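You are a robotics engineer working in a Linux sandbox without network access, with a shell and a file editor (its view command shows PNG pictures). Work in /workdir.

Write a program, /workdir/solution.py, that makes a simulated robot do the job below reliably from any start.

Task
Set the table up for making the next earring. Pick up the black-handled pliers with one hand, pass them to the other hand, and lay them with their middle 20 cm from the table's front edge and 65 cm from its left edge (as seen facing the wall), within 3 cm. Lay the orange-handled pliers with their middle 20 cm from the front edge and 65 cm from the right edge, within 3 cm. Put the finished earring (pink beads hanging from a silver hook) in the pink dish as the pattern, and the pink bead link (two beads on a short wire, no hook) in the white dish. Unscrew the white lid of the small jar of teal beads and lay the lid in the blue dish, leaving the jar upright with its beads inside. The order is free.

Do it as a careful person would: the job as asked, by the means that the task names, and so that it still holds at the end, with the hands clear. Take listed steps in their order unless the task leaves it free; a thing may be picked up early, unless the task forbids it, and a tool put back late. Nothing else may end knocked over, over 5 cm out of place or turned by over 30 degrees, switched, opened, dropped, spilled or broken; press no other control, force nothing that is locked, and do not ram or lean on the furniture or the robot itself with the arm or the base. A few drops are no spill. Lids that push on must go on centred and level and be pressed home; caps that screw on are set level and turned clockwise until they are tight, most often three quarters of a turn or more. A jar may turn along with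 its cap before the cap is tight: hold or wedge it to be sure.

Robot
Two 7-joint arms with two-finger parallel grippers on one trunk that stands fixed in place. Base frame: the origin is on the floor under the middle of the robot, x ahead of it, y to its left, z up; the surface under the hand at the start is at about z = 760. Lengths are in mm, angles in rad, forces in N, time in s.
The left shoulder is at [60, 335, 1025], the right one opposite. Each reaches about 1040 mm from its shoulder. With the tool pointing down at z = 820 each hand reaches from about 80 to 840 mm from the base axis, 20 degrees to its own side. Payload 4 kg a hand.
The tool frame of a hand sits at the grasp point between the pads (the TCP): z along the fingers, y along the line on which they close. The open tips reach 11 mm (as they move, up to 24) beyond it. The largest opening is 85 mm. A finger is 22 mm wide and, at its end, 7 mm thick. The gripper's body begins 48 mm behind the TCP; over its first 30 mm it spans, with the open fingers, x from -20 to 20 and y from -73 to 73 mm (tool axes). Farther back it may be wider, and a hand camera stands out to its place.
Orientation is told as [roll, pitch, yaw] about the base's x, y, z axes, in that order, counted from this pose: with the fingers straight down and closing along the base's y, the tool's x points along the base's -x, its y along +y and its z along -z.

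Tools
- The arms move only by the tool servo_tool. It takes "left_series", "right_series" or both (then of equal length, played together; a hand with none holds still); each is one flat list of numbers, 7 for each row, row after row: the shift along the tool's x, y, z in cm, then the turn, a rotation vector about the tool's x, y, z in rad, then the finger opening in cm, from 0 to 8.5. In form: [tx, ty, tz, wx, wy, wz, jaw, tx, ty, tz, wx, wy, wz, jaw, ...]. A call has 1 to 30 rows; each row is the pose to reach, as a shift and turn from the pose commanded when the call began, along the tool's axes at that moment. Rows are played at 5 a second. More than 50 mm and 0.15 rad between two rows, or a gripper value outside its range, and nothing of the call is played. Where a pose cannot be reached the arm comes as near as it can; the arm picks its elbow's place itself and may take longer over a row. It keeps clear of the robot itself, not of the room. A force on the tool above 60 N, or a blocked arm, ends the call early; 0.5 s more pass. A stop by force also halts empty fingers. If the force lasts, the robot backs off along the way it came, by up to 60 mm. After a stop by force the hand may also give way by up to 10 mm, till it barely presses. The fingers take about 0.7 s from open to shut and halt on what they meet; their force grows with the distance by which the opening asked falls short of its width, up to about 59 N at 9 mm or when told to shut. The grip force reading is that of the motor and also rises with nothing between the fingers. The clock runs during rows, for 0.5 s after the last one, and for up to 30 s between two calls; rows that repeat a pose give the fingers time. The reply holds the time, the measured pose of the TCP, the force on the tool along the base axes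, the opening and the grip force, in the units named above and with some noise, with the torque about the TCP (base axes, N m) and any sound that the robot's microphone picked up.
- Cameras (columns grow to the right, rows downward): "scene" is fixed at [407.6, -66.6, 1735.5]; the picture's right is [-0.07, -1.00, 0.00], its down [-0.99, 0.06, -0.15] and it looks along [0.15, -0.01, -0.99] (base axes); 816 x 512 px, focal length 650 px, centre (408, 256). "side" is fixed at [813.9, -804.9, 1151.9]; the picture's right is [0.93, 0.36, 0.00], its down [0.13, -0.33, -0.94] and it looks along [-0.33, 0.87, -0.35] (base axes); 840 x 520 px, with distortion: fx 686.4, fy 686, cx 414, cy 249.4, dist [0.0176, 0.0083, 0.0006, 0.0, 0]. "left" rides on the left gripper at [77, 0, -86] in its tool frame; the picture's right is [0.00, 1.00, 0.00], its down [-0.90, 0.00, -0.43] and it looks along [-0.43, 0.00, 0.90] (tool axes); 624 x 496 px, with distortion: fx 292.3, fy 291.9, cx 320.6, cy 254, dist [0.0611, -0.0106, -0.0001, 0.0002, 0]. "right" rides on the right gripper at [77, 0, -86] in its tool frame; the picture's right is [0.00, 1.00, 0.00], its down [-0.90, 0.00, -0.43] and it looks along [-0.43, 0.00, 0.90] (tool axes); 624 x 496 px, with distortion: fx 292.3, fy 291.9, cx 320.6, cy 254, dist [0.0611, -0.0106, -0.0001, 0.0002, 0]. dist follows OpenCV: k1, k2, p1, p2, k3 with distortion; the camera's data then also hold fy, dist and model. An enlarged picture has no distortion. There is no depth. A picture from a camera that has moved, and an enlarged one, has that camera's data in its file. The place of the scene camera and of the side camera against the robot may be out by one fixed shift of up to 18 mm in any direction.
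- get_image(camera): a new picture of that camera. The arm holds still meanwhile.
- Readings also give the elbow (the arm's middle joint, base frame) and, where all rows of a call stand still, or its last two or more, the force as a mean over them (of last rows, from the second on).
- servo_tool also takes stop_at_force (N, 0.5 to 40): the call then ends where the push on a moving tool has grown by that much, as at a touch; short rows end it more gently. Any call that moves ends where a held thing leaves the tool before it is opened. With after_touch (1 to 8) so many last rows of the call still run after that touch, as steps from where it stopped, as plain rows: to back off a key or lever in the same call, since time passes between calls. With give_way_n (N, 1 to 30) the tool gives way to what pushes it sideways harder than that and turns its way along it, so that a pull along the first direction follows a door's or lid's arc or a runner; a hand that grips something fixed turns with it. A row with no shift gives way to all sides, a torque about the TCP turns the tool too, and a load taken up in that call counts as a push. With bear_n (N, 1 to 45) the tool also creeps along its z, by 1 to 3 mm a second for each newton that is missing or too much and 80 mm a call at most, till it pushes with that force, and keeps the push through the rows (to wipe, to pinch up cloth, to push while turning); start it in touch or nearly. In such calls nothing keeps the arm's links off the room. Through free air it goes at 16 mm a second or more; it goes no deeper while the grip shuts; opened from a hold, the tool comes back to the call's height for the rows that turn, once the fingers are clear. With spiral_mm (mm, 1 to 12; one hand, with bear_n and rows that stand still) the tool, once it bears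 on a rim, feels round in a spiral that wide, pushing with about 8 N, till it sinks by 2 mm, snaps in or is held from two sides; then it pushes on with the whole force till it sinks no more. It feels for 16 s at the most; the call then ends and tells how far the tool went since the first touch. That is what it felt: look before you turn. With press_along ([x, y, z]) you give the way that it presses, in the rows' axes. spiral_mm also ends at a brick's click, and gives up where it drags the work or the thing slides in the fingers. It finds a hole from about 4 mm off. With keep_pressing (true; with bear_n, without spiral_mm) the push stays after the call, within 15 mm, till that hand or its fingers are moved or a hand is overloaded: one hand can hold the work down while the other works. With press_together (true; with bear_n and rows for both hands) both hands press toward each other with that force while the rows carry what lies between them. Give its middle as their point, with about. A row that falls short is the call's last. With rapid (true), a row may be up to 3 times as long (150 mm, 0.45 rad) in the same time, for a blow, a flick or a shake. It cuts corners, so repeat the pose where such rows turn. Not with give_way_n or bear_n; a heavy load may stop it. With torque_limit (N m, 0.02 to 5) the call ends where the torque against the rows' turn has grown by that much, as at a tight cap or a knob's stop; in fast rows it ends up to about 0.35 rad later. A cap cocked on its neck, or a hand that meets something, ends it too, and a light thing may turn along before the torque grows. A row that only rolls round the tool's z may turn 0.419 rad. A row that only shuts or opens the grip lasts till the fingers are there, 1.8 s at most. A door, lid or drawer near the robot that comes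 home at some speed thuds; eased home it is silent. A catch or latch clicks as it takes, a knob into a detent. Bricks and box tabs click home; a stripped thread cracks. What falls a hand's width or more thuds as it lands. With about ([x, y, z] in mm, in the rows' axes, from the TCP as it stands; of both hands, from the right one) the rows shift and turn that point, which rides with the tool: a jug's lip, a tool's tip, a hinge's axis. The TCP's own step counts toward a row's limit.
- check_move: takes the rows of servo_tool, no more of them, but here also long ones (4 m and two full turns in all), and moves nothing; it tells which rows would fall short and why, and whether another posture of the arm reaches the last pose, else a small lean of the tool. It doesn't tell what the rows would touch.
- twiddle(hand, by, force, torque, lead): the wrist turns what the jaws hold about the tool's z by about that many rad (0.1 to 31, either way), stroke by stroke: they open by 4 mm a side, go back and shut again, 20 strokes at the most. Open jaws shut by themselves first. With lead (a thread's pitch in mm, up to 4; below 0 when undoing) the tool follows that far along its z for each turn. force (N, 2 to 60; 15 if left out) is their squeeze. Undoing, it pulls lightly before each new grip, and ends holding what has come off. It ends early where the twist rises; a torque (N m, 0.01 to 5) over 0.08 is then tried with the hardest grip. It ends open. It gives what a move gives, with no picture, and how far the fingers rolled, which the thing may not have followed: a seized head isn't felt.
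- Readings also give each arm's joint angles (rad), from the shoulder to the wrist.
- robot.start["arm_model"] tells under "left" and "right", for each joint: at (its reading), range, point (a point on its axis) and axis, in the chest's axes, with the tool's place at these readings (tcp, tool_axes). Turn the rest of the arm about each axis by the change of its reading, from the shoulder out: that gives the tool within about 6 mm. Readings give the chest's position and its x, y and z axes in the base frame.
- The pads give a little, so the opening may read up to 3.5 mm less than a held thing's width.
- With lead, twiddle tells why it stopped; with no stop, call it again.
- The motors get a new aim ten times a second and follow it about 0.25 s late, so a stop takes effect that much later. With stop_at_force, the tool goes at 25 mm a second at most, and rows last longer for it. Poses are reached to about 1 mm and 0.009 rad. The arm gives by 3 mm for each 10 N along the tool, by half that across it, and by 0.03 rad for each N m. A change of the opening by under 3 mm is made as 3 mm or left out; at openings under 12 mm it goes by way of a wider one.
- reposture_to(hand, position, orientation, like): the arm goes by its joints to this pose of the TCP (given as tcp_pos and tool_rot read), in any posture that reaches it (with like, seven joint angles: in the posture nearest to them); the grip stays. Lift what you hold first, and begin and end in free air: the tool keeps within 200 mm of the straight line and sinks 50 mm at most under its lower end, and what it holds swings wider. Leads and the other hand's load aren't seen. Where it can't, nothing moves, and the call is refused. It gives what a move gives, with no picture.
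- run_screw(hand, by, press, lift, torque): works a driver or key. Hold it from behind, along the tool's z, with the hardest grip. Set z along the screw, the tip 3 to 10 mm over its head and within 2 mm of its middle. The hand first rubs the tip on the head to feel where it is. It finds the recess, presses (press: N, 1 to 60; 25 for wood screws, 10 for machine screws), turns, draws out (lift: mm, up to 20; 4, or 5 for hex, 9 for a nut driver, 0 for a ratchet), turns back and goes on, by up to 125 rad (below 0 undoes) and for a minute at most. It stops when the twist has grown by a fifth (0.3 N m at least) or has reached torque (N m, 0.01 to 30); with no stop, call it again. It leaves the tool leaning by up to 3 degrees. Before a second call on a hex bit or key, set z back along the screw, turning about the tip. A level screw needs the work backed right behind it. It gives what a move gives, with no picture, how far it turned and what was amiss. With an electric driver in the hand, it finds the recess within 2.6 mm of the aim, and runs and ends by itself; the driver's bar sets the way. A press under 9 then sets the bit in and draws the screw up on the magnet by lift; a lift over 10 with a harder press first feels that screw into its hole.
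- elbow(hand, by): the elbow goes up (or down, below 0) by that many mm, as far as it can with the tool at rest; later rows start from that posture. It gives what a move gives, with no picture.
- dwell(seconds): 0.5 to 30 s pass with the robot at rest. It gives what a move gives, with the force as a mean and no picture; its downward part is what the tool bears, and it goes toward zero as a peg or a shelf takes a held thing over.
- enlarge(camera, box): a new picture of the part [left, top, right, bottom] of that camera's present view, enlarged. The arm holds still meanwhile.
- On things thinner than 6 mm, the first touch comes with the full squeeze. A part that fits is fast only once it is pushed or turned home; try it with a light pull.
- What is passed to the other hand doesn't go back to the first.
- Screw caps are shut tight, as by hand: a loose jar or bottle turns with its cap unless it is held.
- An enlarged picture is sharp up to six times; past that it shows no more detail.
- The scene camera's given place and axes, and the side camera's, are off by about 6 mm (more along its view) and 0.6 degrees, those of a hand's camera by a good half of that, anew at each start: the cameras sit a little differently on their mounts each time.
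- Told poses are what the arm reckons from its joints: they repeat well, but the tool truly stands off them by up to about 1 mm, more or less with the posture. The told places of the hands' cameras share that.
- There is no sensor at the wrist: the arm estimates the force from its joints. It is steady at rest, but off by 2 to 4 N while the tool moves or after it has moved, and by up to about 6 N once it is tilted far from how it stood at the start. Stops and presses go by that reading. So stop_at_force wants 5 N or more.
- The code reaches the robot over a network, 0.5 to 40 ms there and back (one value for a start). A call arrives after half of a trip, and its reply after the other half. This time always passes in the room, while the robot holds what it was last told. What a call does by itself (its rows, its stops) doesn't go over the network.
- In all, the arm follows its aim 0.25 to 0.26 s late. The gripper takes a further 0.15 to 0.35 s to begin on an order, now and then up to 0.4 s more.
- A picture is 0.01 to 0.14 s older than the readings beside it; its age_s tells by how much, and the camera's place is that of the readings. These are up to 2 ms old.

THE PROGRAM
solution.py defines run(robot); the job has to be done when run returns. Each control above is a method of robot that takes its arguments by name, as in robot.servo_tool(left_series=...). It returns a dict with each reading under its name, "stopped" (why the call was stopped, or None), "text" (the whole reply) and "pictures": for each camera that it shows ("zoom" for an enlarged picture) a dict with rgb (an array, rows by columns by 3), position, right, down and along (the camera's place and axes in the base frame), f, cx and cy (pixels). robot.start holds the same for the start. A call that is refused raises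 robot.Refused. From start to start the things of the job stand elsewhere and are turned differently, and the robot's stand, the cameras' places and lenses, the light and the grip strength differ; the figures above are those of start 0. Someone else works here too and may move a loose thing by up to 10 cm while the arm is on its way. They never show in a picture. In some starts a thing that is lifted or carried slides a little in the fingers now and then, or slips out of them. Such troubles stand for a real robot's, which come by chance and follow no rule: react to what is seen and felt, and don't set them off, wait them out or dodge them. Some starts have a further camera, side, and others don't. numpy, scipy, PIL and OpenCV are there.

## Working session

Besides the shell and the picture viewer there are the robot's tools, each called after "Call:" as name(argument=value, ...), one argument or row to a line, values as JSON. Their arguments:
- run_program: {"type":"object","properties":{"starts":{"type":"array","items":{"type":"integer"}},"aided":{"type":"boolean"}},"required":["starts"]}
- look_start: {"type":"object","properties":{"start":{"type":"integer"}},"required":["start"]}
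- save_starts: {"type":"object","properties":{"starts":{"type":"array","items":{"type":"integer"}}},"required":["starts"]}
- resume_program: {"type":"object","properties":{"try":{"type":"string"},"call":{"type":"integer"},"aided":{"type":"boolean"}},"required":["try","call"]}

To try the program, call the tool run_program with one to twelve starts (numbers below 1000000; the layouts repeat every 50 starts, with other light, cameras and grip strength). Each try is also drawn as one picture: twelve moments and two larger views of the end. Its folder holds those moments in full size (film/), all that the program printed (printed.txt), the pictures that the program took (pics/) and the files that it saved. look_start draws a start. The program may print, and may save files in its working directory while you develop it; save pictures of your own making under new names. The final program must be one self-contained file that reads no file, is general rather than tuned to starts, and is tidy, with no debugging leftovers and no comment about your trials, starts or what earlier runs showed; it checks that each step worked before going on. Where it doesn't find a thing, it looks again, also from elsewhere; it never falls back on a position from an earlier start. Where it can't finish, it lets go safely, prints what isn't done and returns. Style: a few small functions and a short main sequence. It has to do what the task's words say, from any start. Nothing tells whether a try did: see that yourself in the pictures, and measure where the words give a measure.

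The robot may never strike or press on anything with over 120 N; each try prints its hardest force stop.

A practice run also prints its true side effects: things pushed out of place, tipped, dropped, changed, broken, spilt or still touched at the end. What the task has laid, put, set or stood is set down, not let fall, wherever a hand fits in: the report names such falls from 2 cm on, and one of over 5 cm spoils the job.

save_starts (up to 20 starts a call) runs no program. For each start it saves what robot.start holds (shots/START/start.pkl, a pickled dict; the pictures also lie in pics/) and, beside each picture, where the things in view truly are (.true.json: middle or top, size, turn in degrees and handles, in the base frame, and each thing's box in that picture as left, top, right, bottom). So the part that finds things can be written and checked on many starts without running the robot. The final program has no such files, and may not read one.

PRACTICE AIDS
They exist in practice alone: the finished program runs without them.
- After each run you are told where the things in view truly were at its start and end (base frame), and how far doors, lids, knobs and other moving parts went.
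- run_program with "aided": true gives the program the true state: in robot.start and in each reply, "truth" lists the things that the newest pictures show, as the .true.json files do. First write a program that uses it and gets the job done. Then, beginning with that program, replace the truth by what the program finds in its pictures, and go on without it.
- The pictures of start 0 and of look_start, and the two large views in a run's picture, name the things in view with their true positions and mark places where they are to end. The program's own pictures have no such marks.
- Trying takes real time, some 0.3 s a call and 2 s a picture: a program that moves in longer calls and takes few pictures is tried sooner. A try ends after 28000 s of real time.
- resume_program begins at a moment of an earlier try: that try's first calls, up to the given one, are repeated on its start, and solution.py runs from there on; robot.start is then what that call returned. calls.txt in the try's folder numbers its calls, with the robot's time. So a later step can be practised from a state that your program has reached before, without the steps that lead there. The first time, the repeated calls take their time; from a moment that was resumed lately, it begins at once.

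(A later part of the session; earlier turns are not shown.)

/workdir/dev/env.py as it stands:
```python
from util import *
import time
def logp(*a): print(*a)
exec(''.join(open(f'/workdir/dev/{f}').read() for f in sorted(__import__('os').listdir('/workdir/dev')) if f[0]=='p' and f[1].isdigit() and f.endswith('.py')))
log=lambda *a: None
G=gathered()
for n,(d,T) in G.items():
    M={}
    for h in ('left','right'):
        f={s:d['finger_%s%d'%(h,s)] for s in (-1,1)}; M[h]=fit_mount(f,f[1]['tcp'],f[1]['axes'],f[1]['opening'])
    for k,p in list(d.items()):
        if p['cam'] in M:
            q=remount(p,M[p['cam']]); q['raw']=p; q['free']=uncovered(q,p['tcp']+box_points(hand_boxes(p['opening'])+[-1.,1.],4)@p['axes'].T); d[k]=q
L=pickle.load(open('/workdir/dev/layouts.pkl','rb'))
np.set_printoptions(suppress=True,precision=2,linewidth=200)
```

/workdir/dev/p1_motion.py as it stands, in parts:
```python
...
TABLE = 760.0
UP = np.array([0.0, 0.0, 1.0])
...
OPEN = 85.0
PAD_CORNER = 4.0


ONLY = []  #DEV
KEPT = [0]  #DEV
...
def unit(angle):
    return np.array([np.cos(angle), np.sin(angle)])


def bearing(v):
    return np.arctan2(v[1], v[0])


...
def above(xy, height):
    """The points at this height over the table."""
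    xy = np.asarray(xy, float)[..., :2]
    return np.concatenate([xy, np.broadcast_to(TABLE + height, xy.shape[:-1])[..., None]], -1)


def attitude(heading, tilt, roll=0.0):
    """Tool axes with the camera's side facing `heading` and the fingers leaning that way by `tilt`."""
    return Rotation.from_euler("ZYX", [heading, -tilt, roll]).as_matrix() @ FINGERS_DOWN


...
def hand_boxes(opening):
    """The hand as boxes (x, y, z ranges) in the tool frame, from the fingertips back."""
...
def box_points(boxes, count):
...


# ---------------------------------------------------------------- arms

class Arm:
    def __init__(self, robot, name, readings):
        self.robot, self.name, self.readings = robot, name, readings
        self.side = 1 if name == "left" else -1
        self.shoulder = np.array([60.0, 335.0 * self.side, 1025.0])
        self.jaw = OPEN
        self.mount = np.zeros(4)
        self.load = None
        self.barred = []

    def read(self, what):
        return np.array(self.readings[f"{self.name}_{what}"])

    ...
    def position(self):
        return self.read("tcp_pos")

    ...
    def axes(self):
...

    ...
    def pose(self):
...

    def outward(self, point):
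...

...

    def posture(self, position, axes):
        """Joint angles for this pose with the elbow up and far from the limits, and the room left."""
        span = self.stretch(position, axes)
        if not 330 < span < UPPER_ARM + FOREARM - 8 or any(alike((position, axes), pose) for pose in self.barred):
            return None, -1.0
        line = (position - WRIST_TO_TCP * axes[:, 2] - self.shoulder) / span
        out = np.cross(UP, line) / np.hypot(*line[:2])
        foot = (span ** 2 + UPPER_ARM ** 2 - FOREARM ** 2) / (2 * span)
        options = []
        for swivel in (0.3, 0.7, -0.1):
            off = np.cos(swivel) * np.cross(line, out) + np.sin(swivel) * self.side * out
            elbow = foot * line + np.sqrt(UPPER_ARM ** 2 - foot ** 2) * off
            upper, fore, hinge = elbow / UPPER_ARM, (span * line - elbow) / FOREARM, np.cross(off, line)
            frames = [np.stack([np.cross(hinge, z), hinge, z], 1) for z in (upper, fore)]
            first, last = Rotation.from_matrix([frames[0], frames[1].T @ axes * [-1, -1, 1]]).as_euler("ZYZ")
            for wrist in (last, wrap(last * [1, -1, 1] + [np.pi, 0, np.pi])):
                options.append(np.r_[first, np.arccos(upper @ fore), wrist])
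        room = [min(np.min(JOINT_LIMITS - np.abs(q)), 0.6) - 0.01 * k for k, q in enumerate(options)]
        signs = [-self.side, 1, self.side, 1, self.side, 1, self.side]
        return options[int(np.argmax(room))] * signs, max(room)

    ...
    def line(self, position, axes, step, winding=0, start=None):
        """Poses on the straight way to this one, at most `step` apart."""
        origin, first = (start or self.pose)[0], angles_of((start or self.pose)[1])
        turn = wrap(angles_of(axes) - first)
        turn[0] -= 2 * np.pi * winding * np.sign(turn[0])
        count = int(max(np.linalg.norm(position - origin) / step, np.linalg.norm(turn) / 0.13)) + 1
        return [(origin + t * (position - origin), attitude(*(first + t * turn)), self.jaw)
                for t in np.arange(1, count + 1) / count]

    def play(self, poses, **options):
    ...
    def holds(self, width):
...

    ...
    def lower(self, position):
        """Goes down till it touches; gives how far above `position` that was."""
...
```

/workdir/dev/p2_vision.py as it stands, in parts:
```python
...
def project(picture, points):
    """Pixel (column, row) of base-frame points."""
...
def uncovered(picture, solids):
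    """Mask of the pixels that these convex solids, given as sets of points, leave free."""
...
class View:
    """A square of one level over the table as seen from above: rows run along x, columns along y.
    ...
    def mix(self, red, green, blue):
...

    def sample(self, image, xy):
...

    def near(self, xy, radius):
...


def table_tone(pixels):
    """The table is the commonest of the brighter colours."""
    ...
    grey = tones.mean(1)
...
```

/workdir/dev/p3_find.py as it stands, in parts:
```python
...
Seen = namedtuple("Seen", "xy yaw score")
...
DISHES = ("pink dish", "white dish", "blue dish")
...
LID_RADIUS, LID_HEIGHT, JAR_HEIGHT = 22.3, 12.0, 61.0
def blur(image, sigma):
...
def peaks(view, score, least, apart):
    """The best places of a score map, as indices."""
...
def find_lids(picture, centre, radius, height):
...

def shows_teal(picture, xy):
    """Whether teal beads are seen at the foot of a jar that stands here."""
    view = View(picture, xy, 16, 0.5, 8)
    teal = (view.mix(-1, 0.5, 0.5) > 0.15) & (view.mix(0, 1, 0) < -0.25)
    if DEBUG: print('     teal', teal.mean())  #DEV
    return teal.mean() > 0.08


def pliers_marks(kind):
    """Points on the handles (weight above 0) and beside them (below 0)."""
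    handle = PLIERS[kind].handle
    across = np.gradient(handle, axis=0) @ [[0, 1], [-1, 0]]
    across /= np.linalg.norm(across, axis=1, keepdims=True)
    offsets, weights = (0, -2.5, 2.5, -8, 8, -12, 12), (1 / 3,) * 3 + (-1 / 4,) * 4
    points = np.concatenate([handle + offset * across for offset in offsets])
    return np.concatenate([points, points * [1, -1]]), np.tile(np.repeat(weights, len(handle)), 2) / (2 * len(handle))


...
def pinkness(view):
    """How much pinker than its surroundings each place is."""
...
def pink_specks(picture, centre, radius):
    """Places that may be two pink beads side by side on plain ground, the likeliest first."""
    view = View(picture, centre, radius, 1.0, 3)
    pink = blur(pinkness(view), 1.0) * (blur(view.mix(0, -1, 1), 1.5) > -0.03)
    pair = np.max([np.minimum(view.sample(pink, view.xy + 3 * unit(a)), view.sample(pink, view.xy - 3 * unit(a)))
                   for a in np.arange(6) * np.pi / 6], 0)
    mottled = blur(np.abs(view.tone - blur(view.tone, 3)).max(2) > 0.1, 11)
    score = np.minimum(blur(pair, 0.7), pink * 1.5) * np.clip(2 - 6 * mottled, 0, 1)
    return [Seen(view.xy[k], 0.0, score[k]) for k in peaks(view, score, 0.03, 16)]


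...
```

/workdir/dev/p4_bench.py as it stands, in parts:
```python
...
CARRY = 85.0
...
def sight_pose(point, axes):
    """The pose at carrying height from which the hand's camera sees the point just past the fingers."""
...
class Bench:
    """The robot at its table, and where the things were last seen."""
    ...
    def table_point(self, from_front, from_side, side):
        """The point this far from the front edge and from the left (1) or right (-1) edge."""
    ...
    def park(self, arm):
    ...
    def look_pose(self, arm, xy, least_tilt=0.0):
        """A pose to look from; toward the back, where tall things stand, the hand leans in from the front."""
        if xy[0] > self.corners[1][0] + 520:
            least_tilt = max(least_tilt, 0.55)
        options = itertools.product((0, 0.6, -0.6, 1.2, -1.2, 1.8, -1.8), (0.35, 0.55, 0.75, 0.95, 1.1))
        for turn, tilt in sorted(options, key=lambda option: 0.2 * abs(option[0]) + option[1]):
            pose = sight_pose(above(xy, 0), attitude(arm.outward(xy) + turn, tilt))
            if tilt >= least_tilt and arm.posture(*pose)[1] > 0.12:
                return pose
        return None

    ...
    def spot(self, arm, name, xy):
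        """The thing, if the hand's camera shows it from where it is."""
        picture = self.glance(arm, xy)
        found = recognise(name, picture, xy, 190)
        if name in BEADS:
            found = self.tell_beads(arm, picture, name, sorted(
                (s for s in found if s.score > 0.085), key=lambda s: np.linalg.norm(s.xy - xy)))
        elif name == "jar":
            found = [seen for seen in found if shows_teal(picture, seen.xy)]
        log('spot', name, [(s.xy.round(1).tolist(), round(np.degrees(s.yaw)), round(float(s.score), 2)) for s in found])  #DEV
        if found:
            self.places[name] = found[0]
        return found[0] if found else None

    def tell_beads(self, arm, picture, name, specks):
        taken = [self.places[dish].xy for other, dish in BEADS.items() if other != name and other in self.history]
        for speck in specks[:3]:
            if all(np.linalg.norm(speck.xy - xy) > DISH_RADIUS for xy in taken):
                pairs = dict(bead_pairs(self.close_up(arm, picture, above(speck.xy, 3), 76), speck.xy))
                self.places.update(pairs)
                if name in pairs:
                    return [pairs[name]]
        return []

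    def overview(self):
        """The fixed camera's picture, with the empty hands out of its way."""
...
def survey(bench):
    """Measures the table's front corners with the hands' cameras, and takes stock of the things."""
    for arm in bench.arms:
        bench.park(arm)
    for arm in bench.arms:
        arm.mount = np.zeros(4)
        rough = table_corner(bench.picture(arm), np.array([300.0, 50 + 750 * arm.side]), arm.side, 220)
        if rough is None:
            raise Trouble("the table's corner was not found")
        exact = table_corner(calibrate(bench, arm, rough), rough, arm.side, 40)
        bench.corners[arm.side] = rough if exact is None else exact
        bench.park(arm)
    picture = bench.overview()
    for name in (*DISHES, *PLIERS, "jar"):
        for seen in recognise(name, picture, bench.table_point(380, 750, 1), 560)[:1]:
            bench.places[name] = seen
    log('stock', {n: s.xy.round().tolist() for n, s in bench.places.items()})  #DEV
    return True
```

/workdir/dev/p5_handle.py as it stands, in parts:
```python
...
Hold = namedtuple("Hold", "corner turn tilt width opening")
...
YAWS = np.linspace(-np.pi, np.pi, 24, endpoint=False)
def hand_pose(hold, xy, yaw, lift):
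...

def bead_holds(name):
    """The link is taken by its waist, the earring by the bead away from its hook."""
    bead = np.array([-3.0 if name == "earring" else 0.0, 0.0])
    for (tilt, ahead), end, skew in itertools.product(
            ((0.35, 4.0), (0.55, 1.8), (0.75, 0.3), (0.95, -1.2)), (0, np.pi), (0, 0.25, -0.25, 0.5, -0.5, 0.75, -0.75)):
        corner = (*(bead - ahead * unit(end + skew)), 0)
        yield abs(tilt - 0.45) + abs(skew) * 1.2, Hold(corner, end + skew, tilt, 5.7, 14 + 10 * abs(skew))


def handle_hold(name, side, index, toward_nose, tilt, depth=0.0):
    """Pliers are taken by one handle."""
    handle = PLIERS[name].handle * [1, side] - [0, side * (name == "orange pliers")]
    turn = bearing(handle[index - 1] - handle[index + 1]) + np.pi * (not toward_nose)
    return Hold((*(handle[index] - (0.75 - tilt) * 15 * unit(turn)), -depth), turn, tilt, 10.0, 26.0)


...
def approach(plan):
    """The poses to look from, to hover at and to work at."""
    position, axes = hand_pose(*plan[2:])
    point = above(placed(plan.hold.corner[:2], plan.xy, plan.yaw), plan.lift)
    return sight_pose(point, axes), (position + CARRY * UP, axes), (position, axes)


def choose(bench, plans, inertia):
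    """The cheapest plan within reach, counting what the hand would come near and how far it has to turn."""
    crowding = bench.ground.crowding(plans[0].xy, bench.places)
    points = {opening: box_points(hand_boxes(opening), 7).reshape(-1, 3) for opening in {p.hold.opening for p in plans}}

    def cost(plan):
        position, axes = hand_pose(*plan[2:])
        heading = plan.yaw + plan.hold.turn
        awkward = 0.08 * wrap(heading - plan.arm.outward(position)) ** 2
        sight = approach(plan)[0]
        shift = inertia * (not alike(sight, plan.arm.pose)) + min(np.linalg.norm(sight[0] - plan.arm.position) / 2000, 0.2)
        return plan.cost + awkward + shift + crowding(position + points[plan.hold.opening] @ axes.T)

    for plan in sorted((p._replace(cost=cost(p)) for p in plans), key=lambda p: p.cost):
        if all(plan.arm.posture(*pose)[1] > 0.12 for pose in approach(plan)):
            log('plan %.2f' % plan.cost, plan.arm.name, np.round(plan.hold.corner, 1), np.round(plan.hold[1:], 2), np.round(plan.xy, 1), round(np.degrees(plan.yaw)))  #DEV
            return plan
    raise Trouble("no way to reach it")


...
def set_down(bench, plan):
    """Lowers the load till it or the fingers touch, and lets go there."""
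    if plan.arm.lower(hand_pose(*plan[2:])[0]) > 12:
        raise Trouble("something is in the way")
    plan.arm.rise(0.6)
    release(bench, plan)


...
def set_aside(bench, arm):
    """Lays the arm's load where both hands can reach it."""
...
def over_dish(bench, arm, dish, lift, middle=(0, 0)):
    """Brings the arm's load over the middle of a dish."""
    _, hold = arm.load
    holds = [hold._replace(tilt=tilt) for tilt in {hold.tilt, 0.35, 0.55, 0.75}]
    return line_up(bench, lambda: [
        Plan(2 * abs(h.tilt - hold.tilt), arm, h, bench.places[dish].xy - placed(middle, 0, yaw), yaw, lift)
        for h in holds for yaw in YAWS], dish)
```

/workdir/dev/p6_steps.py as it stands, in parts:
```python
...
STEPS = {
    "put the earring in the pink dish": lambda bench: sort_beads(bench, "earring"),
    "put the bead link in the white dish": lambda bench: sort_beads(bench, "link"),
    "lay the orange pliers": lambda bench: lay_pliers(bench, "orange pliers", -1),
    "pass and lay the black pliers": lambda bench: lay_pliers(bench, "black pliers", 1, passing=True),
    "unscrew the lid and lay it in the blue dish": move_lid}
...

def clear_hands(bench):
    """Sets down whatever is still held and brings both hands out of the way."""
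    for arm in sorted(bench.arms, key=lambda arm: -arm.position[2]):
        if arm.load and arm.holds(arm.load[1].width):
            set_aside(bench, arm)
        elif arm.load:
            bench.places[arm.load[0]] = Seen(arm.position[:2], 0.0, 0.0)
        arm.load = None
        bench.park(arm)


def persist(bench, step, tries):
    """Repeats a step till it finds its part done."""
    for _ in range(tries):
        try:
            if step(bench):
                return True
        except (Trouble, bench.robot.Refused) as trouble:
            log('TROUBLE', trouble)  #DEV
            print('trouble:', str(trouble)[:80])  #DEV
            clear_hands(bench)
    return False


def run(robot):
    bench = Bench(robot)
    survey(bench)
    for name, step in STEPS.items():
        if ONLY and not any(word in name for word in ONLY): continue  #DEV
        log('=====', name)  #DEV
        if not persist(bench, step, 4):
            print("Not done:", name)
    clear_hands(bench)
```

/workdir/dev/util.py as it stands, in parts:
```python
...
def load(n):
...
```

```bash
cd /workdir; cat > dev/allpics.py <<'E'
import glob,pickle,re,cv2
def allpics(pattern='*'):
    for f in sorted(glob.glob(f'/workdir/runs/{pattern}/p[0-9][0-9][0-9].pkl')):
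        p=pickle.load(open(f,'rb')); p['rgb']=cv2.imdecode(p['rgb'],1)
        if 'free' in p: p['free']=cv2.imdecode(p['free'],0)
        run=f.split('/')[-2]; yield run,int(run.split('start')[1]),int(f[-7:-4]),p
E
cat > /tmp/t9.py <<'E'
import sys; sys.path.insert(0,'/workdir/dev')
from env import *
from allpics import allpics
print(list(L[0].keys()) if isinstance(L[0],dict) else L[0])
def tealness(p,xy):
    body=above(xy+17*unit(YAWS).T,3); body=np.r_[body,body+30*UP]
    m=uncovered(p,[body])==0
    tone=np.log(blur(p['rgb'],0.7)[m]+8)-table_tone(p['rgb'][p['free']>0])
    t=tone@[-1,.5,.5]
    t=t[tone[:,1]<-0.1]
    return [round(float((t>th).sum()/max(m.sum(),1)),3) for th in (.05,.08,.12)]
TT={5:(650,100),2:(650,50),7:(650,150),11:(750,150),1:None}
for run,n,k,p in allpics('009*'):
    if 'free' not in p or p['f']>400: continue
    T=np.array(TT[n]); jar=T+[-170,-240]
    foot=p['position'][:2]+p['along'][:2]*200
    for s in find_lids(p,foot,230,JAR_HEIGHT):
        v=s.xy-p['position'][:2]
        print(run,k,'TRUE' if np.linalg.norm(s.xy-jar)<10 else 'false',(s.xy-T).round(),round(float(s.score),2),'view',round(np.degrees(bearing(v))),round(np.degrees(np.arctan2(np.linalg.norm(v),p['position'][2]-TABLE))),tealness(p,s.xy))
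E
python /tmp/t9.py | awk '{print}' | sort -k3,3 | cut -c1-120 | awk 'NR<70'
```

```text
['flat-nose pliers', 'work table', 'round-nose pliers', 'sorting dish', 'bead link', 'teal bead jar', 'jar lid', 'round-
009_start11 44 TRUE [-170. -242.] 0.56 view 19 10 [0.0, 0.0, 0.0]
009_start2 100 TRUE [-172. -237.] 0.5 view 105 40 [0.336, 0.184, 0.064]
009_start2 104 TRUE [-172. -238.] 0.69 view 92 30 [0.21, 0.093, 0.014]
009_start2 107 TRUE [-172. -238.] 0.67 view 111 36 [0.355, 0.242, 0.113]
009_start2 108 TRUE [-172. -239.] 0.67 view 89 33 [0.236, 0.121, 0.032]
009_start2 112 TRUE [-168. -239.] 0.66 view -22 42 [0.26, 0.189, 0.088]
009_start2 118 TRUE [-173. -238.] 0.55 view 72 47 [0.464, 0.406, 0.209]
009_start2 119 TRUE [-172. -238.] 0.68 view 88 32 [0.237, 0.115, 0.035]
009_start2 120 TRUE [-172. -238.] 0.53 view 104 40 [0.368, 0.195, 0.075]
009_start2 19 TRUE [-172. -238.] 0.72 view 82 44 [0.354, 0.158, 0.025]
009_start2 20 TRUE [-172. -239.] 0.6 view 90 33 [0.175, 0.076, 0.017]
009_start2 21 TRUE [-171. -238.] 0.62 view 90 33 [0.158, 0.059, 0.014]
009_start2 33 TRUE [-172. -239.] 0.5 view -108 21 [0.173, 0.087, 0.024]
009_start2 35 TRUE [-172. -237.] 0.46 view -67 34 [0.31, 0.214, 0.099]
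009_start2 43 TRUE [-172. -238.] 0.69 view 92 30 [0.183, 0.064, 0.01]
009_start2 45 TRUE [-172. -238.] 0.7 view 92 30 [0.208, 0.081, 0.018]
009_start2 48 TRUE [-172. -238.] 0.66 view 111 36 [0.378, 0.274, 0.129]
009_start2 49 TRUE [-172. -238.] 0.69 view 88 33 [0.268, 0.133, 0.045]
009_start2 53 TRUE [-167. -240.] 0.66 view -22 42 [0.249, 0.182, 0.069]
009_start2 59 TRUE [-172. -238.] 0.5 view 71 47 [0.445, 0.334, 0.126]
009_start2 60 TRUE [-172. -237.] 0.57 view 105 40 [0.342, 0.184, 0.07]
009_start2 64 TRUE [-173. -238.] 0.67 view 92 30 [0.2, 0.082, 0.011]
009_start2 67 TRUE [-171. -238.] 0.67 view 111 36 [0.367, 0.242, 0.115]
009_start2 68 TRUE [-172. -239.] 0.68 view 88 33 [0.252, 0.128, 0.044]
009_start2 72 TRUE [-167. -240.] 0.67 view -22 42 [0.264, 0.202, 0.093]
009_start2 78 TRUE [-173. -238.] 0.54 view 72 47 [0.451, 0.377, 0.167]
009_start2 79 TRUE [-172. -239.] 0.68 view 89 32 [0.254, 0.125, 0.033]
009_start2 80 TRUE [-172. -237.] 0.51 view 104 40 [0.357, 0.193, 0.061]
009_start2 84 TRUE [-172. -238.] 0.69 view 92 30 [0.208, 0.082, 0.02]
009_start2 87 TRUE [-171. -238.] 0.67 view 111 36 [0.378, 0.268, 0.127]
009_start2 88 TRUE [-172. -238.] 0.69 view 88 32 [0.236, 0.124, 0.041]
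009_start2 92 TRUE [-168. -240.] 0.68 view -22 42 [0.267, 0.2, 0.109]
009_start2 98 TRUE [-172. -238.] 0.59 view 72 47 [0.468, 0.406, 0.174]
009_start2 99 TRUE [-172. -238.] 0.68 view 88 32 [0.254, 0.112, 0.027]
009_start7 100 TRUE [-172. -241.] 0.59 view 98 34 [0.316, 0.14, 0.026]
009_start7 105 TRUE [-171. -239.] 0.69 view -19 38 [0.16, 0.087, 0.036]
009_start7 34 TRUE [-170. -239.] 0.59 view 15 21 [0.002, 0.0, 0.0]
009_start7 38 TRUE [-172. -240.] 0.66 view -62 30 [0.179, 0.096, 0.029]
009_start7 41 TRUE [-173. -240.] 0.67 view -48 30 [0.122, 0.067, 0.025]
009_start7 50 TRUE [-171. -240.] 0.68 view -9 32 [0.103, 0.051, 0.02]
009_start7 52 TRUE [-172. -241.] 0.54 view 98 34 [0.276, 0.11, 0.033]
009_start7 56 TRUE [-171. -239.] 0.7 view -18 38 [0.163, 0.093, 0.041]
009_start7 67 TRUE [-172. -241.] 0.55 view 98 34 [0.258, 0.089, 0.016]
009_start7 71 TRUE [-170. -240.] 0.67 view -18 38 [0.17, 0.099, 0.035]
009_start7 77 TRUE [-172. -242.] 0.47 view 80 47 [0.48, 0.393, 0.181]
009_start7 78 TRUE [-172. -241.] 0.56 view 98 34 [0.26, 0.092, 0.022]
009_start7 83 TRUE [-172. -241.] 0.57 view 98 34 [0.277, 0.122, 0.017]
009_start7 89 TRUE [-171. -239.] 0.68 view -19 38 [0.172, 0.095, 0.039]
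009_start11 42 false [ -11. -337.] 0.55 view 3 10 [0.0, 0.0, 0.0]
009_start2 100 false [ -30. -359.] 0.52 view 36 26 [0.0, 0.0, 0.0]
009_start2 105 false [338.  31.] 0.62 view 19 31 [0.0, 0.0, 0.0]
009_start2 105 false [339. 172.] 0.7 view 54 45 [0.0, 0.0, 0.0]
009_start2 106 false [341. 169.] 0.6 view -15 33 [0.0, 0.0, 0.0]
009_start2 106 false [342.  28.] 0.56 view -51 45 [0.0, 0.0, 0.0]
009_start2 107 false [ -27. -351.] 0.53 view 28 22 [0.0, 0.0, 0.0]
009_start2 113 false [ -33. -256.] 0.45 view -68 48 [0.0, 0.0, 0.0]
009_start2 120 false [ -31. -359.] 0.5 view 36 26 [0.0, 0.0, 0.0]
009_start2 13 false [342.  29.] 0.59 view 20 41 [0.0, 0.0, 0.0]
009_start2 17 false [337.  32.] 0.64 view 44 59 [0.0, 0.0, 0.0]
009_start2 37 false [ 10. -84.] 0.46 view -130 27 [0.0, 0.0, 0.0]
009_start2 46 false [338.  31.] 0.63 view 18 31 [0.0, 0.0, 0.0]
009_start2 46 false [338. 171.] 0.68 view 54 44 [0.0, 0.0, 0.0]
009_start2 47 false [342. 170.] 0.6 view -15 33 [0.0, 0.0, 0.0]
009_start2 47 false [343.  29.] 0.56 view -51 45 [0.0, 0.0, 0.0]
009_start2 48 false [ -27. -351.] 0.53 view 28 22 [0.0, 0.0, 0.0]
009_start2 5 false [ -60. -443.] 0.45 view 36 25 [0.0, 0.0, 0.0]
009_start2 54 false [ -33. -256.] 0.46 view -67 47 [0.0, 0.0, 0.0]
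009_start2 60 false [ -30. -359.] 0.51 view 36 26 [0.0, 0.0, 0.0]
```

```bash
cd /workdir; python /tmp/t9.py | grep false | grep -v "0.0, 0.0, 0.0" | head; cat > /tmp/t10.py <<'E'
import sys; sys.path.insert(0,'/workdir/dev')
from env import *
from allpics import allpics
xy=np.array([760.,-150.3])
for run,n,k,p in allpics('009_start11'):
    if k<18 or k>45 or p['f']>700: continue
    px=project(p,above(xy,3)); h,w=p['rgb'].shape[:2]
    if not(20<px[0]<w-20 and 20<px[1]<h-20): continue
    if 'free' in p and not p['free'][int(px[1]),int(px[0])]: continue
    view=View(p,xy,170,1.0,3)
    pink = blur(pinkness(view), 1.0) * (blur(view.mix(0, -1, 1), 1.5) > -0.03)
    pair = np.max([np.minimum(view.sample(pink, view.xy + 3 * unit(a)), view.sample(pink, view.xy - 3 * unit(a))) for a in np.arange(6) * np.pi / 6], 0)
    mottled = blur(np.abs(view.tone - blur(view.tone, 3)).max(2) > 0.1, 11)
    raw=np.minimum(blur(pair, 0.7), pink * 1.5)
    m=view.near(xy,12 if 'free' in p else 30)
    print(k,'hand' if 'free' in p else 'scene',px.round(),'raw %.3f mottled %.2f'%(raw[m].max(),mottled[170,170]),[((view.xy[q]-xy).round().tolist(),round(float(raw[q]),2),round(float(mottled[q]),2)) for q in peaks(view,raw,.05,16)[:6]])
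E
python /tmp/t10.py; cd dev; python pv.py 009_start11 0.9 19 43 45
```

```text
18 hand [511. 208.] raw 0.142 mottled 0.30 [([1.0, 0.0], 0.14, 0.31), ([94.0, -26.0], 0.07, 0.31), ([76.0, -36.0], 0.06, 0.23)]
19 scene [300. 372.] raw 0.088 mottled 0.27 [([3.0, 11.0], 0.09, 0.26)]
36 hand [316. 170.] raw 0.137 mottled 0.24 [([-1.0, -1.0], 0.14, 0.25), ([76.0, -74.0], 0.08, 0.2), ([107.0, -29.0], 0.05, 0.23)]
42 hand [286. 129.] raw 0.126 mottled 0.20 [([0.0, 0.0], 0.13, 0.2), ([100.0, -102.0], 0.06, 0.03), ([86.0, -25.0], 0.05, 0.22)]
44 hand [321. 165.] raw 0.110 mottled 0.19 [([0.0, 0.0], 0.11, 0.19)]
```

View /workdir/view/a.png

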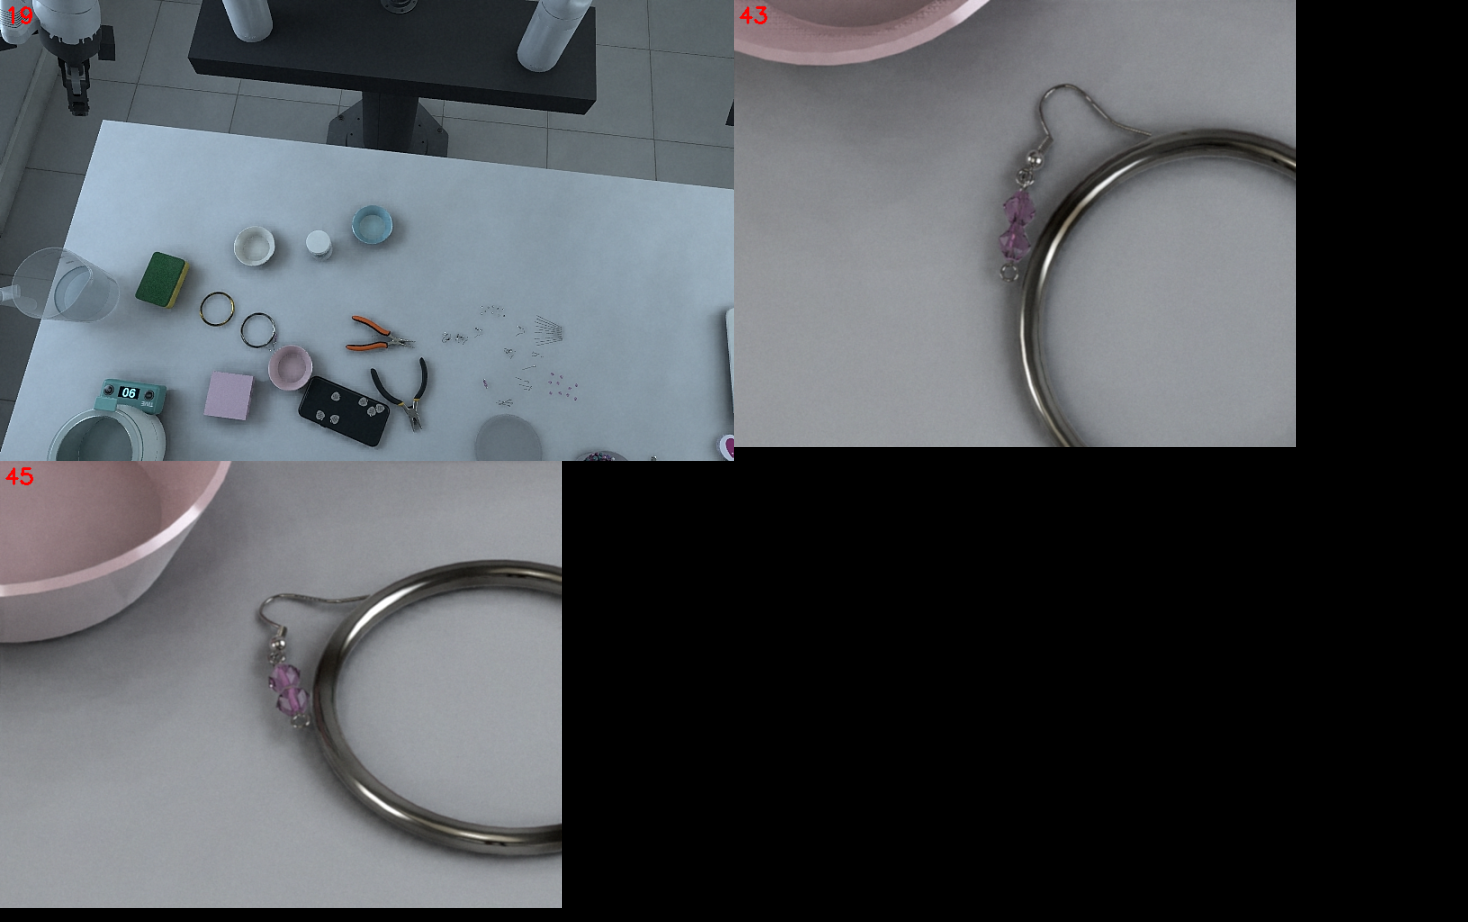

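```bash
cd /workdir/dev; cat > ed.py <<'E'
def sub(f,a,b):
    s=open(f).read(); assert s.count(a)==1,(f,s.count(a),a); open(f,'w').write(s.replace(a,b))
def between(f,a,b,new):
    s=open(f).read(); i=s.index(a); j=s.index(b,i) if b else len(s); open(f,'w').write(s[:i]+new+s[j:])
F1,F2,F3,F4,F5,F6='p1_motion.py p2_vision.py p3_find.py p4_bench.py p5_handle.py p6_steps.py'.split()
E
python - <<'E'
from ed import *
sub(F1,"""PAD_CORNER = 4.0
""","""PAD_CORNER = 4.0
# The wall cabinet overhangs the table from this far behind the front edge, at this height.
CABINET_FRONT, CABINET_BOTTOM = 638.0, 215.0
""")
sub(F1,"""# ---------------------------------------------------------------- arms
""","""# ---------------------------------------------------------------- arms

WRIST = [(-48, 48), (-48, 48), (-360, -230)]
BULK = box_points(np.r_[hand_boxes(OPEN)[-4:], [WRIST]], 3).reshape(-1, 3)

""")
sub(F1,"""        self.barred = []
""","""        self.barred = []
        self.cabinet = np.inf
""")
sub(F1,"""    def posture(self, position, axes):""","""    def ducked(self, position, axes):
        \"\"\"The pose, drawn back as far as it takes to keep the hand clear of the wall cabinet.\"\"\"
        x, _, z = (position + BULK @ axes.T).T
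        over = np.max(x - self.cabinet - 2 * np.maximum(TABLE + CABINET_BOTTOM - z, 0), initial=0)
        return position - [over, 0, 0], axes

    def posture(self, position, axes):""")
sub(F1,"""        return [(origin + t * (position - origin), attitude(*(first + t * turn)), self.jaw)
                for t in np.arange(1, count + 1) / count]
""","""        for count in (count, 2 * count, 4 * count):
            poses = [(*self.ducked(origin + t * (position - origin), attitude(*(first + t * turn))), self.jaw)
                     for t in np.arange(1, count + 1) / count]
            if np.linalg.norm(np.diff([origin] + [pose[0] for pose in poses], axis=0), axis=1).max() < 46:
                break
        return poses
""")
between(F3,"def shows_teal","def pliers_marks",'''def shows_teal(picture, xy):
    """Whether teal beads are seen in the lower half of a jar that stands here."""
    foot = above(xy + 17 * unit(np.arange(12) * np.pi / 6).T, 3)
    jar = uncovered(picture, [np.r_[foot, foot + 30 * UP]]) == 0
    tones = np.log(blur(picture["rgb"], 0.7)[jar] + 8) - table_tone(picture["rgb"][picture["free"] > 0])
    return np.sum((tones @ [-1, 0.5, 0.5] > 0.055) & (tones[:, 1] < -0.1)) > 0.04 * len(tones)


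''')
sub(F3,"np.clip(2 - 6 * mottled, 0, 1)","np.clip(2.2 - 4 * mottled, 0, 1)")
sub(F4,"pose = sight_pose(above(xy, 0), attitude(arm.outward(xy) + turn, tilt))","pose = arm.ducked(*sight_pose(above(xy, 0), attitude(arm.outward(xy) + turn, tilt)))")
sub(F4,"""    picture = bench.overview()
    for name in (*DISHES""","""    for arm in bench.arms:
        arm.cabinet = bench.table_point(CABINET_FRONT, 750, 1)[0]
    picture = bench.overview()
    for name in (*DISHES""")
sub(F4,"""            found = self.tell_beads(arm, picture, name, sorted(
                (s for s in found if s.score > 0.085), key=lambda s: np.linalg.norm(s.xy - xy)))
""","""            specks = [s for s in found if s.score > 0.085 or s.score > 0.04 and np.linalg.norm(s.xy - xy) < 12]
            found = self.tell_beads(arm, picture, name, sorted(specks, key=lambda s: np.linalg.norm(s.xy - xy)))
""")
sub(F4,"specks[:3]","specks[:4]")
between(F5,"def bead_holds","def handle_hold",'''def bead_holds(name):
    """The link is taken by its waist, the earring by the bead away from its hook; the steeper, the surer."""
    bead = np.array([-3.0 if name == "earring" else 0.0, 0.0])
    for end, skew in itertools.product((0, np.pi), (0, 0.25, -0.25, 0.5, -0.5, 0.75, -0.75)):
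        leans = [(0.35, 3.0), (0.55, 1.3), (0.75, 0.2), (0.95, -0.8)]
        leans += [(0.0, 5.0), (0.15, 5.0)] if end or name == "link" else [(0.0, 17.0)]
        for tilt, ahead in leans:
            corner = (*(bead - ahead * unit(end + skew)), 0)
            yield 1.3 * tilt + 1.2 * abs(skew), Hold(corner, end + skew, tilt, 5.7, 14 + 10 * abs(skew))


''')
sub(F5,"    return sight_pose(point, axes), (position + CARRY * UP, axes), (position, axes)","    return plan.arm.ducked(*sight_pose(point, axes)), plan.arm.ducked(position + CARRY * UP, axes), (position, axes)")
sub(F5,"""        if all(plan.arm.posture(*pose)[1] > 0.12 for pose in approach(plan)):
""","""        position, axes = hand_pose(*plan[2:])
        clear = np.allclose(plan.arm.ducked(position + 20 * UP, axes)[0][:2], position[:2])
        if clear and all(plan.arm.posture(*pose)[1] > 0.12 for pose in approach(plan)):
""")
sub(F5,"""    if plan.arm.lower(hand_pose(*plan[2:])[0]) > 12:
""","""    dangling = 12 * (plan.arm.load[0] == "earring")
    if plan.arm.lower(hand_pose(*plan[2:])[0]) > 12 + dangling:
""")
sub(F5,"for tilt in {hold.tilt, 0.35, 0.55, 0.75}]","for tilt in {hold.tilt, 0.15, 0.35, 0.55, 0.75}]")
between(F6,"def clear_hands",None,'''def clear_hands(bench):
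    """Sets down whatever is still held and brings both hands out of the way."""
    for arm in sorted(bench.arms, key=lambda arm: -arm.position[2]):
        if arm.load and arm.holds(arm.load[1].width):
            set_aside(bench, arm)
        elif arm.load:
            bench.places[arm.load[0]] = Seen(arm.position[:2], 0.0, 0.0)
        arm.load = None
        bench.park(arm)
    return True


def attempt(bench, step):
    try:
        return step(bench)
    except (Trouble, bench.robot.Refused) as trouble:
        log('TROUBLE', trouble)  #DEV
        print('trouble:', str(trouble)[:70])  #DEV
        return None


def persist(bench, step, tries):
    """Repeats a step till it finds its part done; after a trouble the hands are cleared first."""
    for _ in range(tries):
        done = attempt(bench, step)
        if done:
            return True
        if done is None and not any(attempt(bench, clear_hands) for _ in range(3)):
            break
    return False


def run(robot):
    bench = Bench(robot)
    survey(bench)
    for name, step in STEPS.items():
        if ONLY and not any(word in name for word in ONLY): continue  #DEV
        log('=====', name)  #DEV
        if not persist(bench, step, 4):
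            print("Not done:", name)
    persist(bench, clear_hands, 1)
''')
E
python build.py unscrew; cat t4.py | head -40
```

```text
1261 lines
from env import *
fm=lambda s,o=0:'(%.0f,%.0f)%.3f'%(*(s.xy-o),s.score)
for n,(d,T) in G.items():
    top=np.array(T['work table'][0]['top'][:2]); e=np.array(T['bead earring'][0]['centre'][:2]); l=np.array(T['bead link'][0]['centre'][:2])
    for k in ('scene','link','earring'):
        p=d[k]; c,r=(top,420) if k=='scene' else (p['position'][:2],220)
        print(n,k,[('E%.3f'%s.score if np.linalg.norm(s.xy-e)<38 else 'L%.3f'%s.score if np.linalg.norm(s.xy-l)<30 else fm(s,top)) for s in pink_specks(p,c,r)][:6])
```

Call:
run_program(
  starts=[2,7,11],
)

```text
start 2: the program ran to its end; ended at 186 s after 114 calls; force stops 0; side effects: none; picture: runs/010_start2/film.png
truly, at the start (base frame, mm): flat-nose pliers middle [739.0, -14.0, 765.0], turned -90.0 degrees; work table top [650.0, 50.0, 760.0], turned -90.0 degrees; round-nose pliers middle [557.0, -52.0, 766.0], turned -90.0 degrees; sorting dish middle [512.0, -313.0, 772.0], turned 108.0 degrees; bead link middle [694.0, 146.0, 763.0], turned 114.0 degrees; sorting dish middle [632.0, -64.0, 772.0], turned 172.0 degrees; teal bead jar middle [480.0, -190.0, 789.0], turned -90.0 degrees; sorting dish middle [524.0, 77.0, 772.0], turned 8.0 degrees; ear hook middle [593.0, 205.0, 761.0], turned -35.0 degrees; jar lid middle [480.0, -190.0, 815.0], turned -90.0 degrees; ear hook middle [605.0, 126.0, 761.0], turned -29.0 degrees; ear hook middle [633.0, 187.0, 761.0], turned -151.0 degrees; ear hook middle [637.0, 191.0, 761.0], turned -1.0 degrees; ear hook middle [621.0, 100.0, 761.0], turned -5.0 degrees; ear hook middle [620.0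, 95.0, 761.0], turned -92.0 degrees; ear hook middle [621.0, 69.0, 761.0], turned 9.0 degrees
truly, at the end (base frame, mm): flat-nose pliers middle [739.0, -14.0, 765.0], turned -90.0 degrees; work table top [650.0, 50.0, 760.0], turned -90.0 degrees; round-nose pliers middle [557.0, -52.0, 766.0], turned -90.0 degrees; sorting dish middle [512.0, -313.0, 772.0], turned 108.0 degrees; bead link middle [694.0, 146.0, 763.0], turned 114.0 degrees; sorting dish middle [632.0, -64.0, 772.0], turned 172.0 degrees; teal bead jar middle [483.0, -190.0, 789.0], turned -87.0 degrees; sorting dish middle [523.0, 75.0, 772.0], turned 8.0 degrees; sponge middle [580.0, -480.0, 776.0]; water jug middle [630.0, -625.0, 832.0], turned -70.0 degrees; brass bangle middle [620.0, -370.0, 762.0], turned -90.0 degrees; steel bangle middle [650.0, -285.0, 762.0], turned -90.0 degrees; cleaner time key middle [786.0, -444.0, 802.0], slid to -0.0 (shut 0.0, open 2.0); cleaner start key middle [786.0, -516.0, 802.0], slid to -0.0 (shut 0.0, open 2.0)
truly, parts that move: round-nose pliers handle turns from 0 (shut) to 15 (open) degrees: -0 at the start, -0 to -0 on the way, -0 at the end; cleaner time key slides from 0 (shut) to 2 (open) mm: -0 at the start, -0 to -0 on the way, -0 at the end; kitchen scale tare button slides from 0 (shut) to 2 (open) mm: -0 at the start, -0 to -0 on the way, -0 at the end; cleaner start key slides from 0 (shut) to 2 (open) mm: -0 at the start, -0 to -0 on the way, -0 at the end
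trouble: it found no way there; nothing moved

start 7: the program ran to its end; ended at 259 s after 184 calls; force stops 0; side effects: none; picture: runs/010_start7/film.png
truly, at the start (base frame, mm): flat-nose pliers middle [739.0, 86.0, 765.0], turned -90.0 degrees; work table top [650.0, 150.0, 760.0], turned -90.0 degrees; round-nose pliers middle [662.0, 32.0, 766.0], turned -90.0 degrees; bead earring middle [910.0, 265.0, 761.0], turned -48.0 degrees; sorting dish middle [710.0, -110.0, 772.0], turned -90.0 degrees; bead link middle [694.0, 246.0, 763.0], turned 114.0 degrees; sorting dish middle [438.0, -184.0, 772.0], turned 7.0 degrees; teal bead jar middle [480.0, -90.0, 789.0], turned -90.0 degrees; sorting dish middle [453.0, 181.0, 772.0], turned -7.0 degrees; jar lid middle [480.0, -90.0, 815.0], turned -90.0 degrees; steel bangle middle [650.0, -185.0, 762.0], turned -90.0 degrees; brass bangle middle [620.0, -270.0, 762.0], turned -90.0 degrees; sponge middle [580.0, -380.0, 776.0]; gift box lid middle [770.0, -210.0, 781.0], turned -90.0 degrees; round-nose pliers handle middle [636.0, 28.0, 766.0], turned to -0.0 degrees (shut 0.0, open 15.0); ear hook middle [605.0, 226.0, 761.0], turned -29.0 degrees
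truly, at the end (base frame, mm): flat-nose pliers middle [739.0, 86.0, 765.0], turned -90.0 degrees; work table top [650.0, 150.0, 760.0], turned -90.0 degrees; round-nose pliers middle [662.0, 32.0, 766.0], turned -90.0 degrees; bead earring middle [910.0, 265.0, 761.0], turned -48.0 degrees; sorting dish middle [710.0, -110.0, 772.0], turned -90.0 degrees; bead link middle [694.0, 246.0, 763.0], turned 114.0 degrees; sorting dish middle [438.0, -184.0, 772.0], turned 7.0 degrees; teal bead jar middle [478.0, -92.0, 789.0], turned -83.0 degrees; sorting dish middle [451.0, 181.0, 772.0], turned -7.0 degrees; water jug middle [630.0, -525.0, 832.0], turned -70.0 degrees; kitchen scale tare button middle [524.0, 715.0, 779.0], slid to -0.0 (shut 0.0, open 2.0); sponge middle [580.0, -380.0, 776.0]; head pin middle [572.0, 364.0, 761.0], turned 164.0 degrees; head pin middle [576.0, 363.0, 761.0], turned 169.0 degrees; head pin middle [581.0, 363.0, 761.0], turned 174.0 degrees; head pin middle [585.0, 366.0, 761.0], turned 178.0 degrees
truly, parts that move: round-nose pliers handle turns from 0 (shut) to 15 (open) degrees: -0 at the start, -0 to -0 on the way, -0 at the end; kitchen scale tare button slides from 0 (shut) to 2 (open) mm: -0 at the start, -0 to -0 on the way, -0 at the end; cleaner start key slides from 0 (shut) to 2 (open) mm: -0 at the start, -0 to -0 on the way, -0 at the end
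trouble: things keep moving

start 11: the program ran to its end; ended at 146 s after 89 calls; force stops 0; side effects: none; picture: runs/010_start11/film.png
truly, at the start (base frame, mm): flat-nose pliers middle [839.0, 86.0, 765.0], turned -90.0 degrees; work table top [750.0, 150.0, 760.0], turned -90.0 degrees; round-nose pliers middle [749.0, 48.0, 766.0], turned -90.0 degrees; sorting dish middle [810.0, -110.0, 772.0], turned -90.0 degrees; bead link middle [794.0, 246.0, 763.0], turned 114.0 degrees; sorting dish middle [593.0, -217.0, 772.0], turned -156.0 degrees; teal bead jar middle [580.0, -90.0, 789.0], turned -90.0 degrees; sorting dish middle [522.0, 5.0, 772.0], turned 91.0 degrees; jar lid middle [580.0, -90.0, 815.0], turned -90.0 degrees; ear hook middle [705.0, 226.0, 761.0], turned -29.0 degrees; steel bangle middle [750.0, -185.0, 762.0], turned -90.0 degrees; brass bangle middle [720.0, -270.0, 762.0], turned -90.0 degrees; ear hook middle [720.0, 195.0, 761.0], turned -92.0 degrees; ear hook middle [737.0, 291.0, 761.0], turned -1.0 degrees; ear hook middle [720.0, 169.0, 761.0], turned -166.0 degrees; sponge middle [680.0, -380.0, 776.0]
truly, at the end (base frame, mm): flat-nose pliers middle [839.0, 86.0, 765.0], turned -90.0 degrees; work table top [750.0, 150.0, 760.0], turned -90.0 degrees; round-nose pliers middle [749.0, 48.0, 766.0], turned -90.0 degrees; sorting dish middle [810.0, -110.0, 772.0], turned -90.0 degrees; bead link middle [794.0, 246.0, 763.0], turned 114.0 degrees; sorting dish middle [587.0, -223.0, 772.0], turned -151.0 degrees; teal bead jar middle [580.0, -87.0, 789.0], turned -89.0 degrees; sorting dish middle [521.0, 6.0, 772.0], turned 91.0 degrees; kitchen scale tare button middle [624.0, 715.0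, 779.0], slid to -0.0 (shut 0.0, open 2.0); water jug middle [730.0, -525.0, 832.0], turned -70.0 degrees; sponge middle [680.0, -380.0, 776.0]; kitchen scale middle [710.0, 770.0, 769.0], turned -90.0 degrees; brass bangle middle [720.0, -270.0, 762.0], turned -90.0 degrees
truly, parts that move: round-nose pliers handle turns from 0 (shut) to 15 (open) degrees: -0 at the start, -0 to -0 on the way, -0 at the end; kitchen scale tare button slides from 0 (shut) to 2 (open) mm: -0 at the start, -0 to -0 on the way, -0 at the end; cleaner start key slides from 0 (shut) to 2 (open) mm: -0 at the start, -0 to -0 on the way, -0 at the end; flat-nose pliers handle turns from 0 (shut) to 24 (open) degrees: -0 at the start, -0 to -0 on the way, -0 at the end; cleaner time key slides from 0 (shut) to 2 (open) mm: -0 at the start, -0 to -0 on the way, -0 at the end; bead drop turns from -125 (shut) to 125 (open) degrees: -101.7 at the start, -101.7 to -101.7 on the way, -101.7 at the end
```

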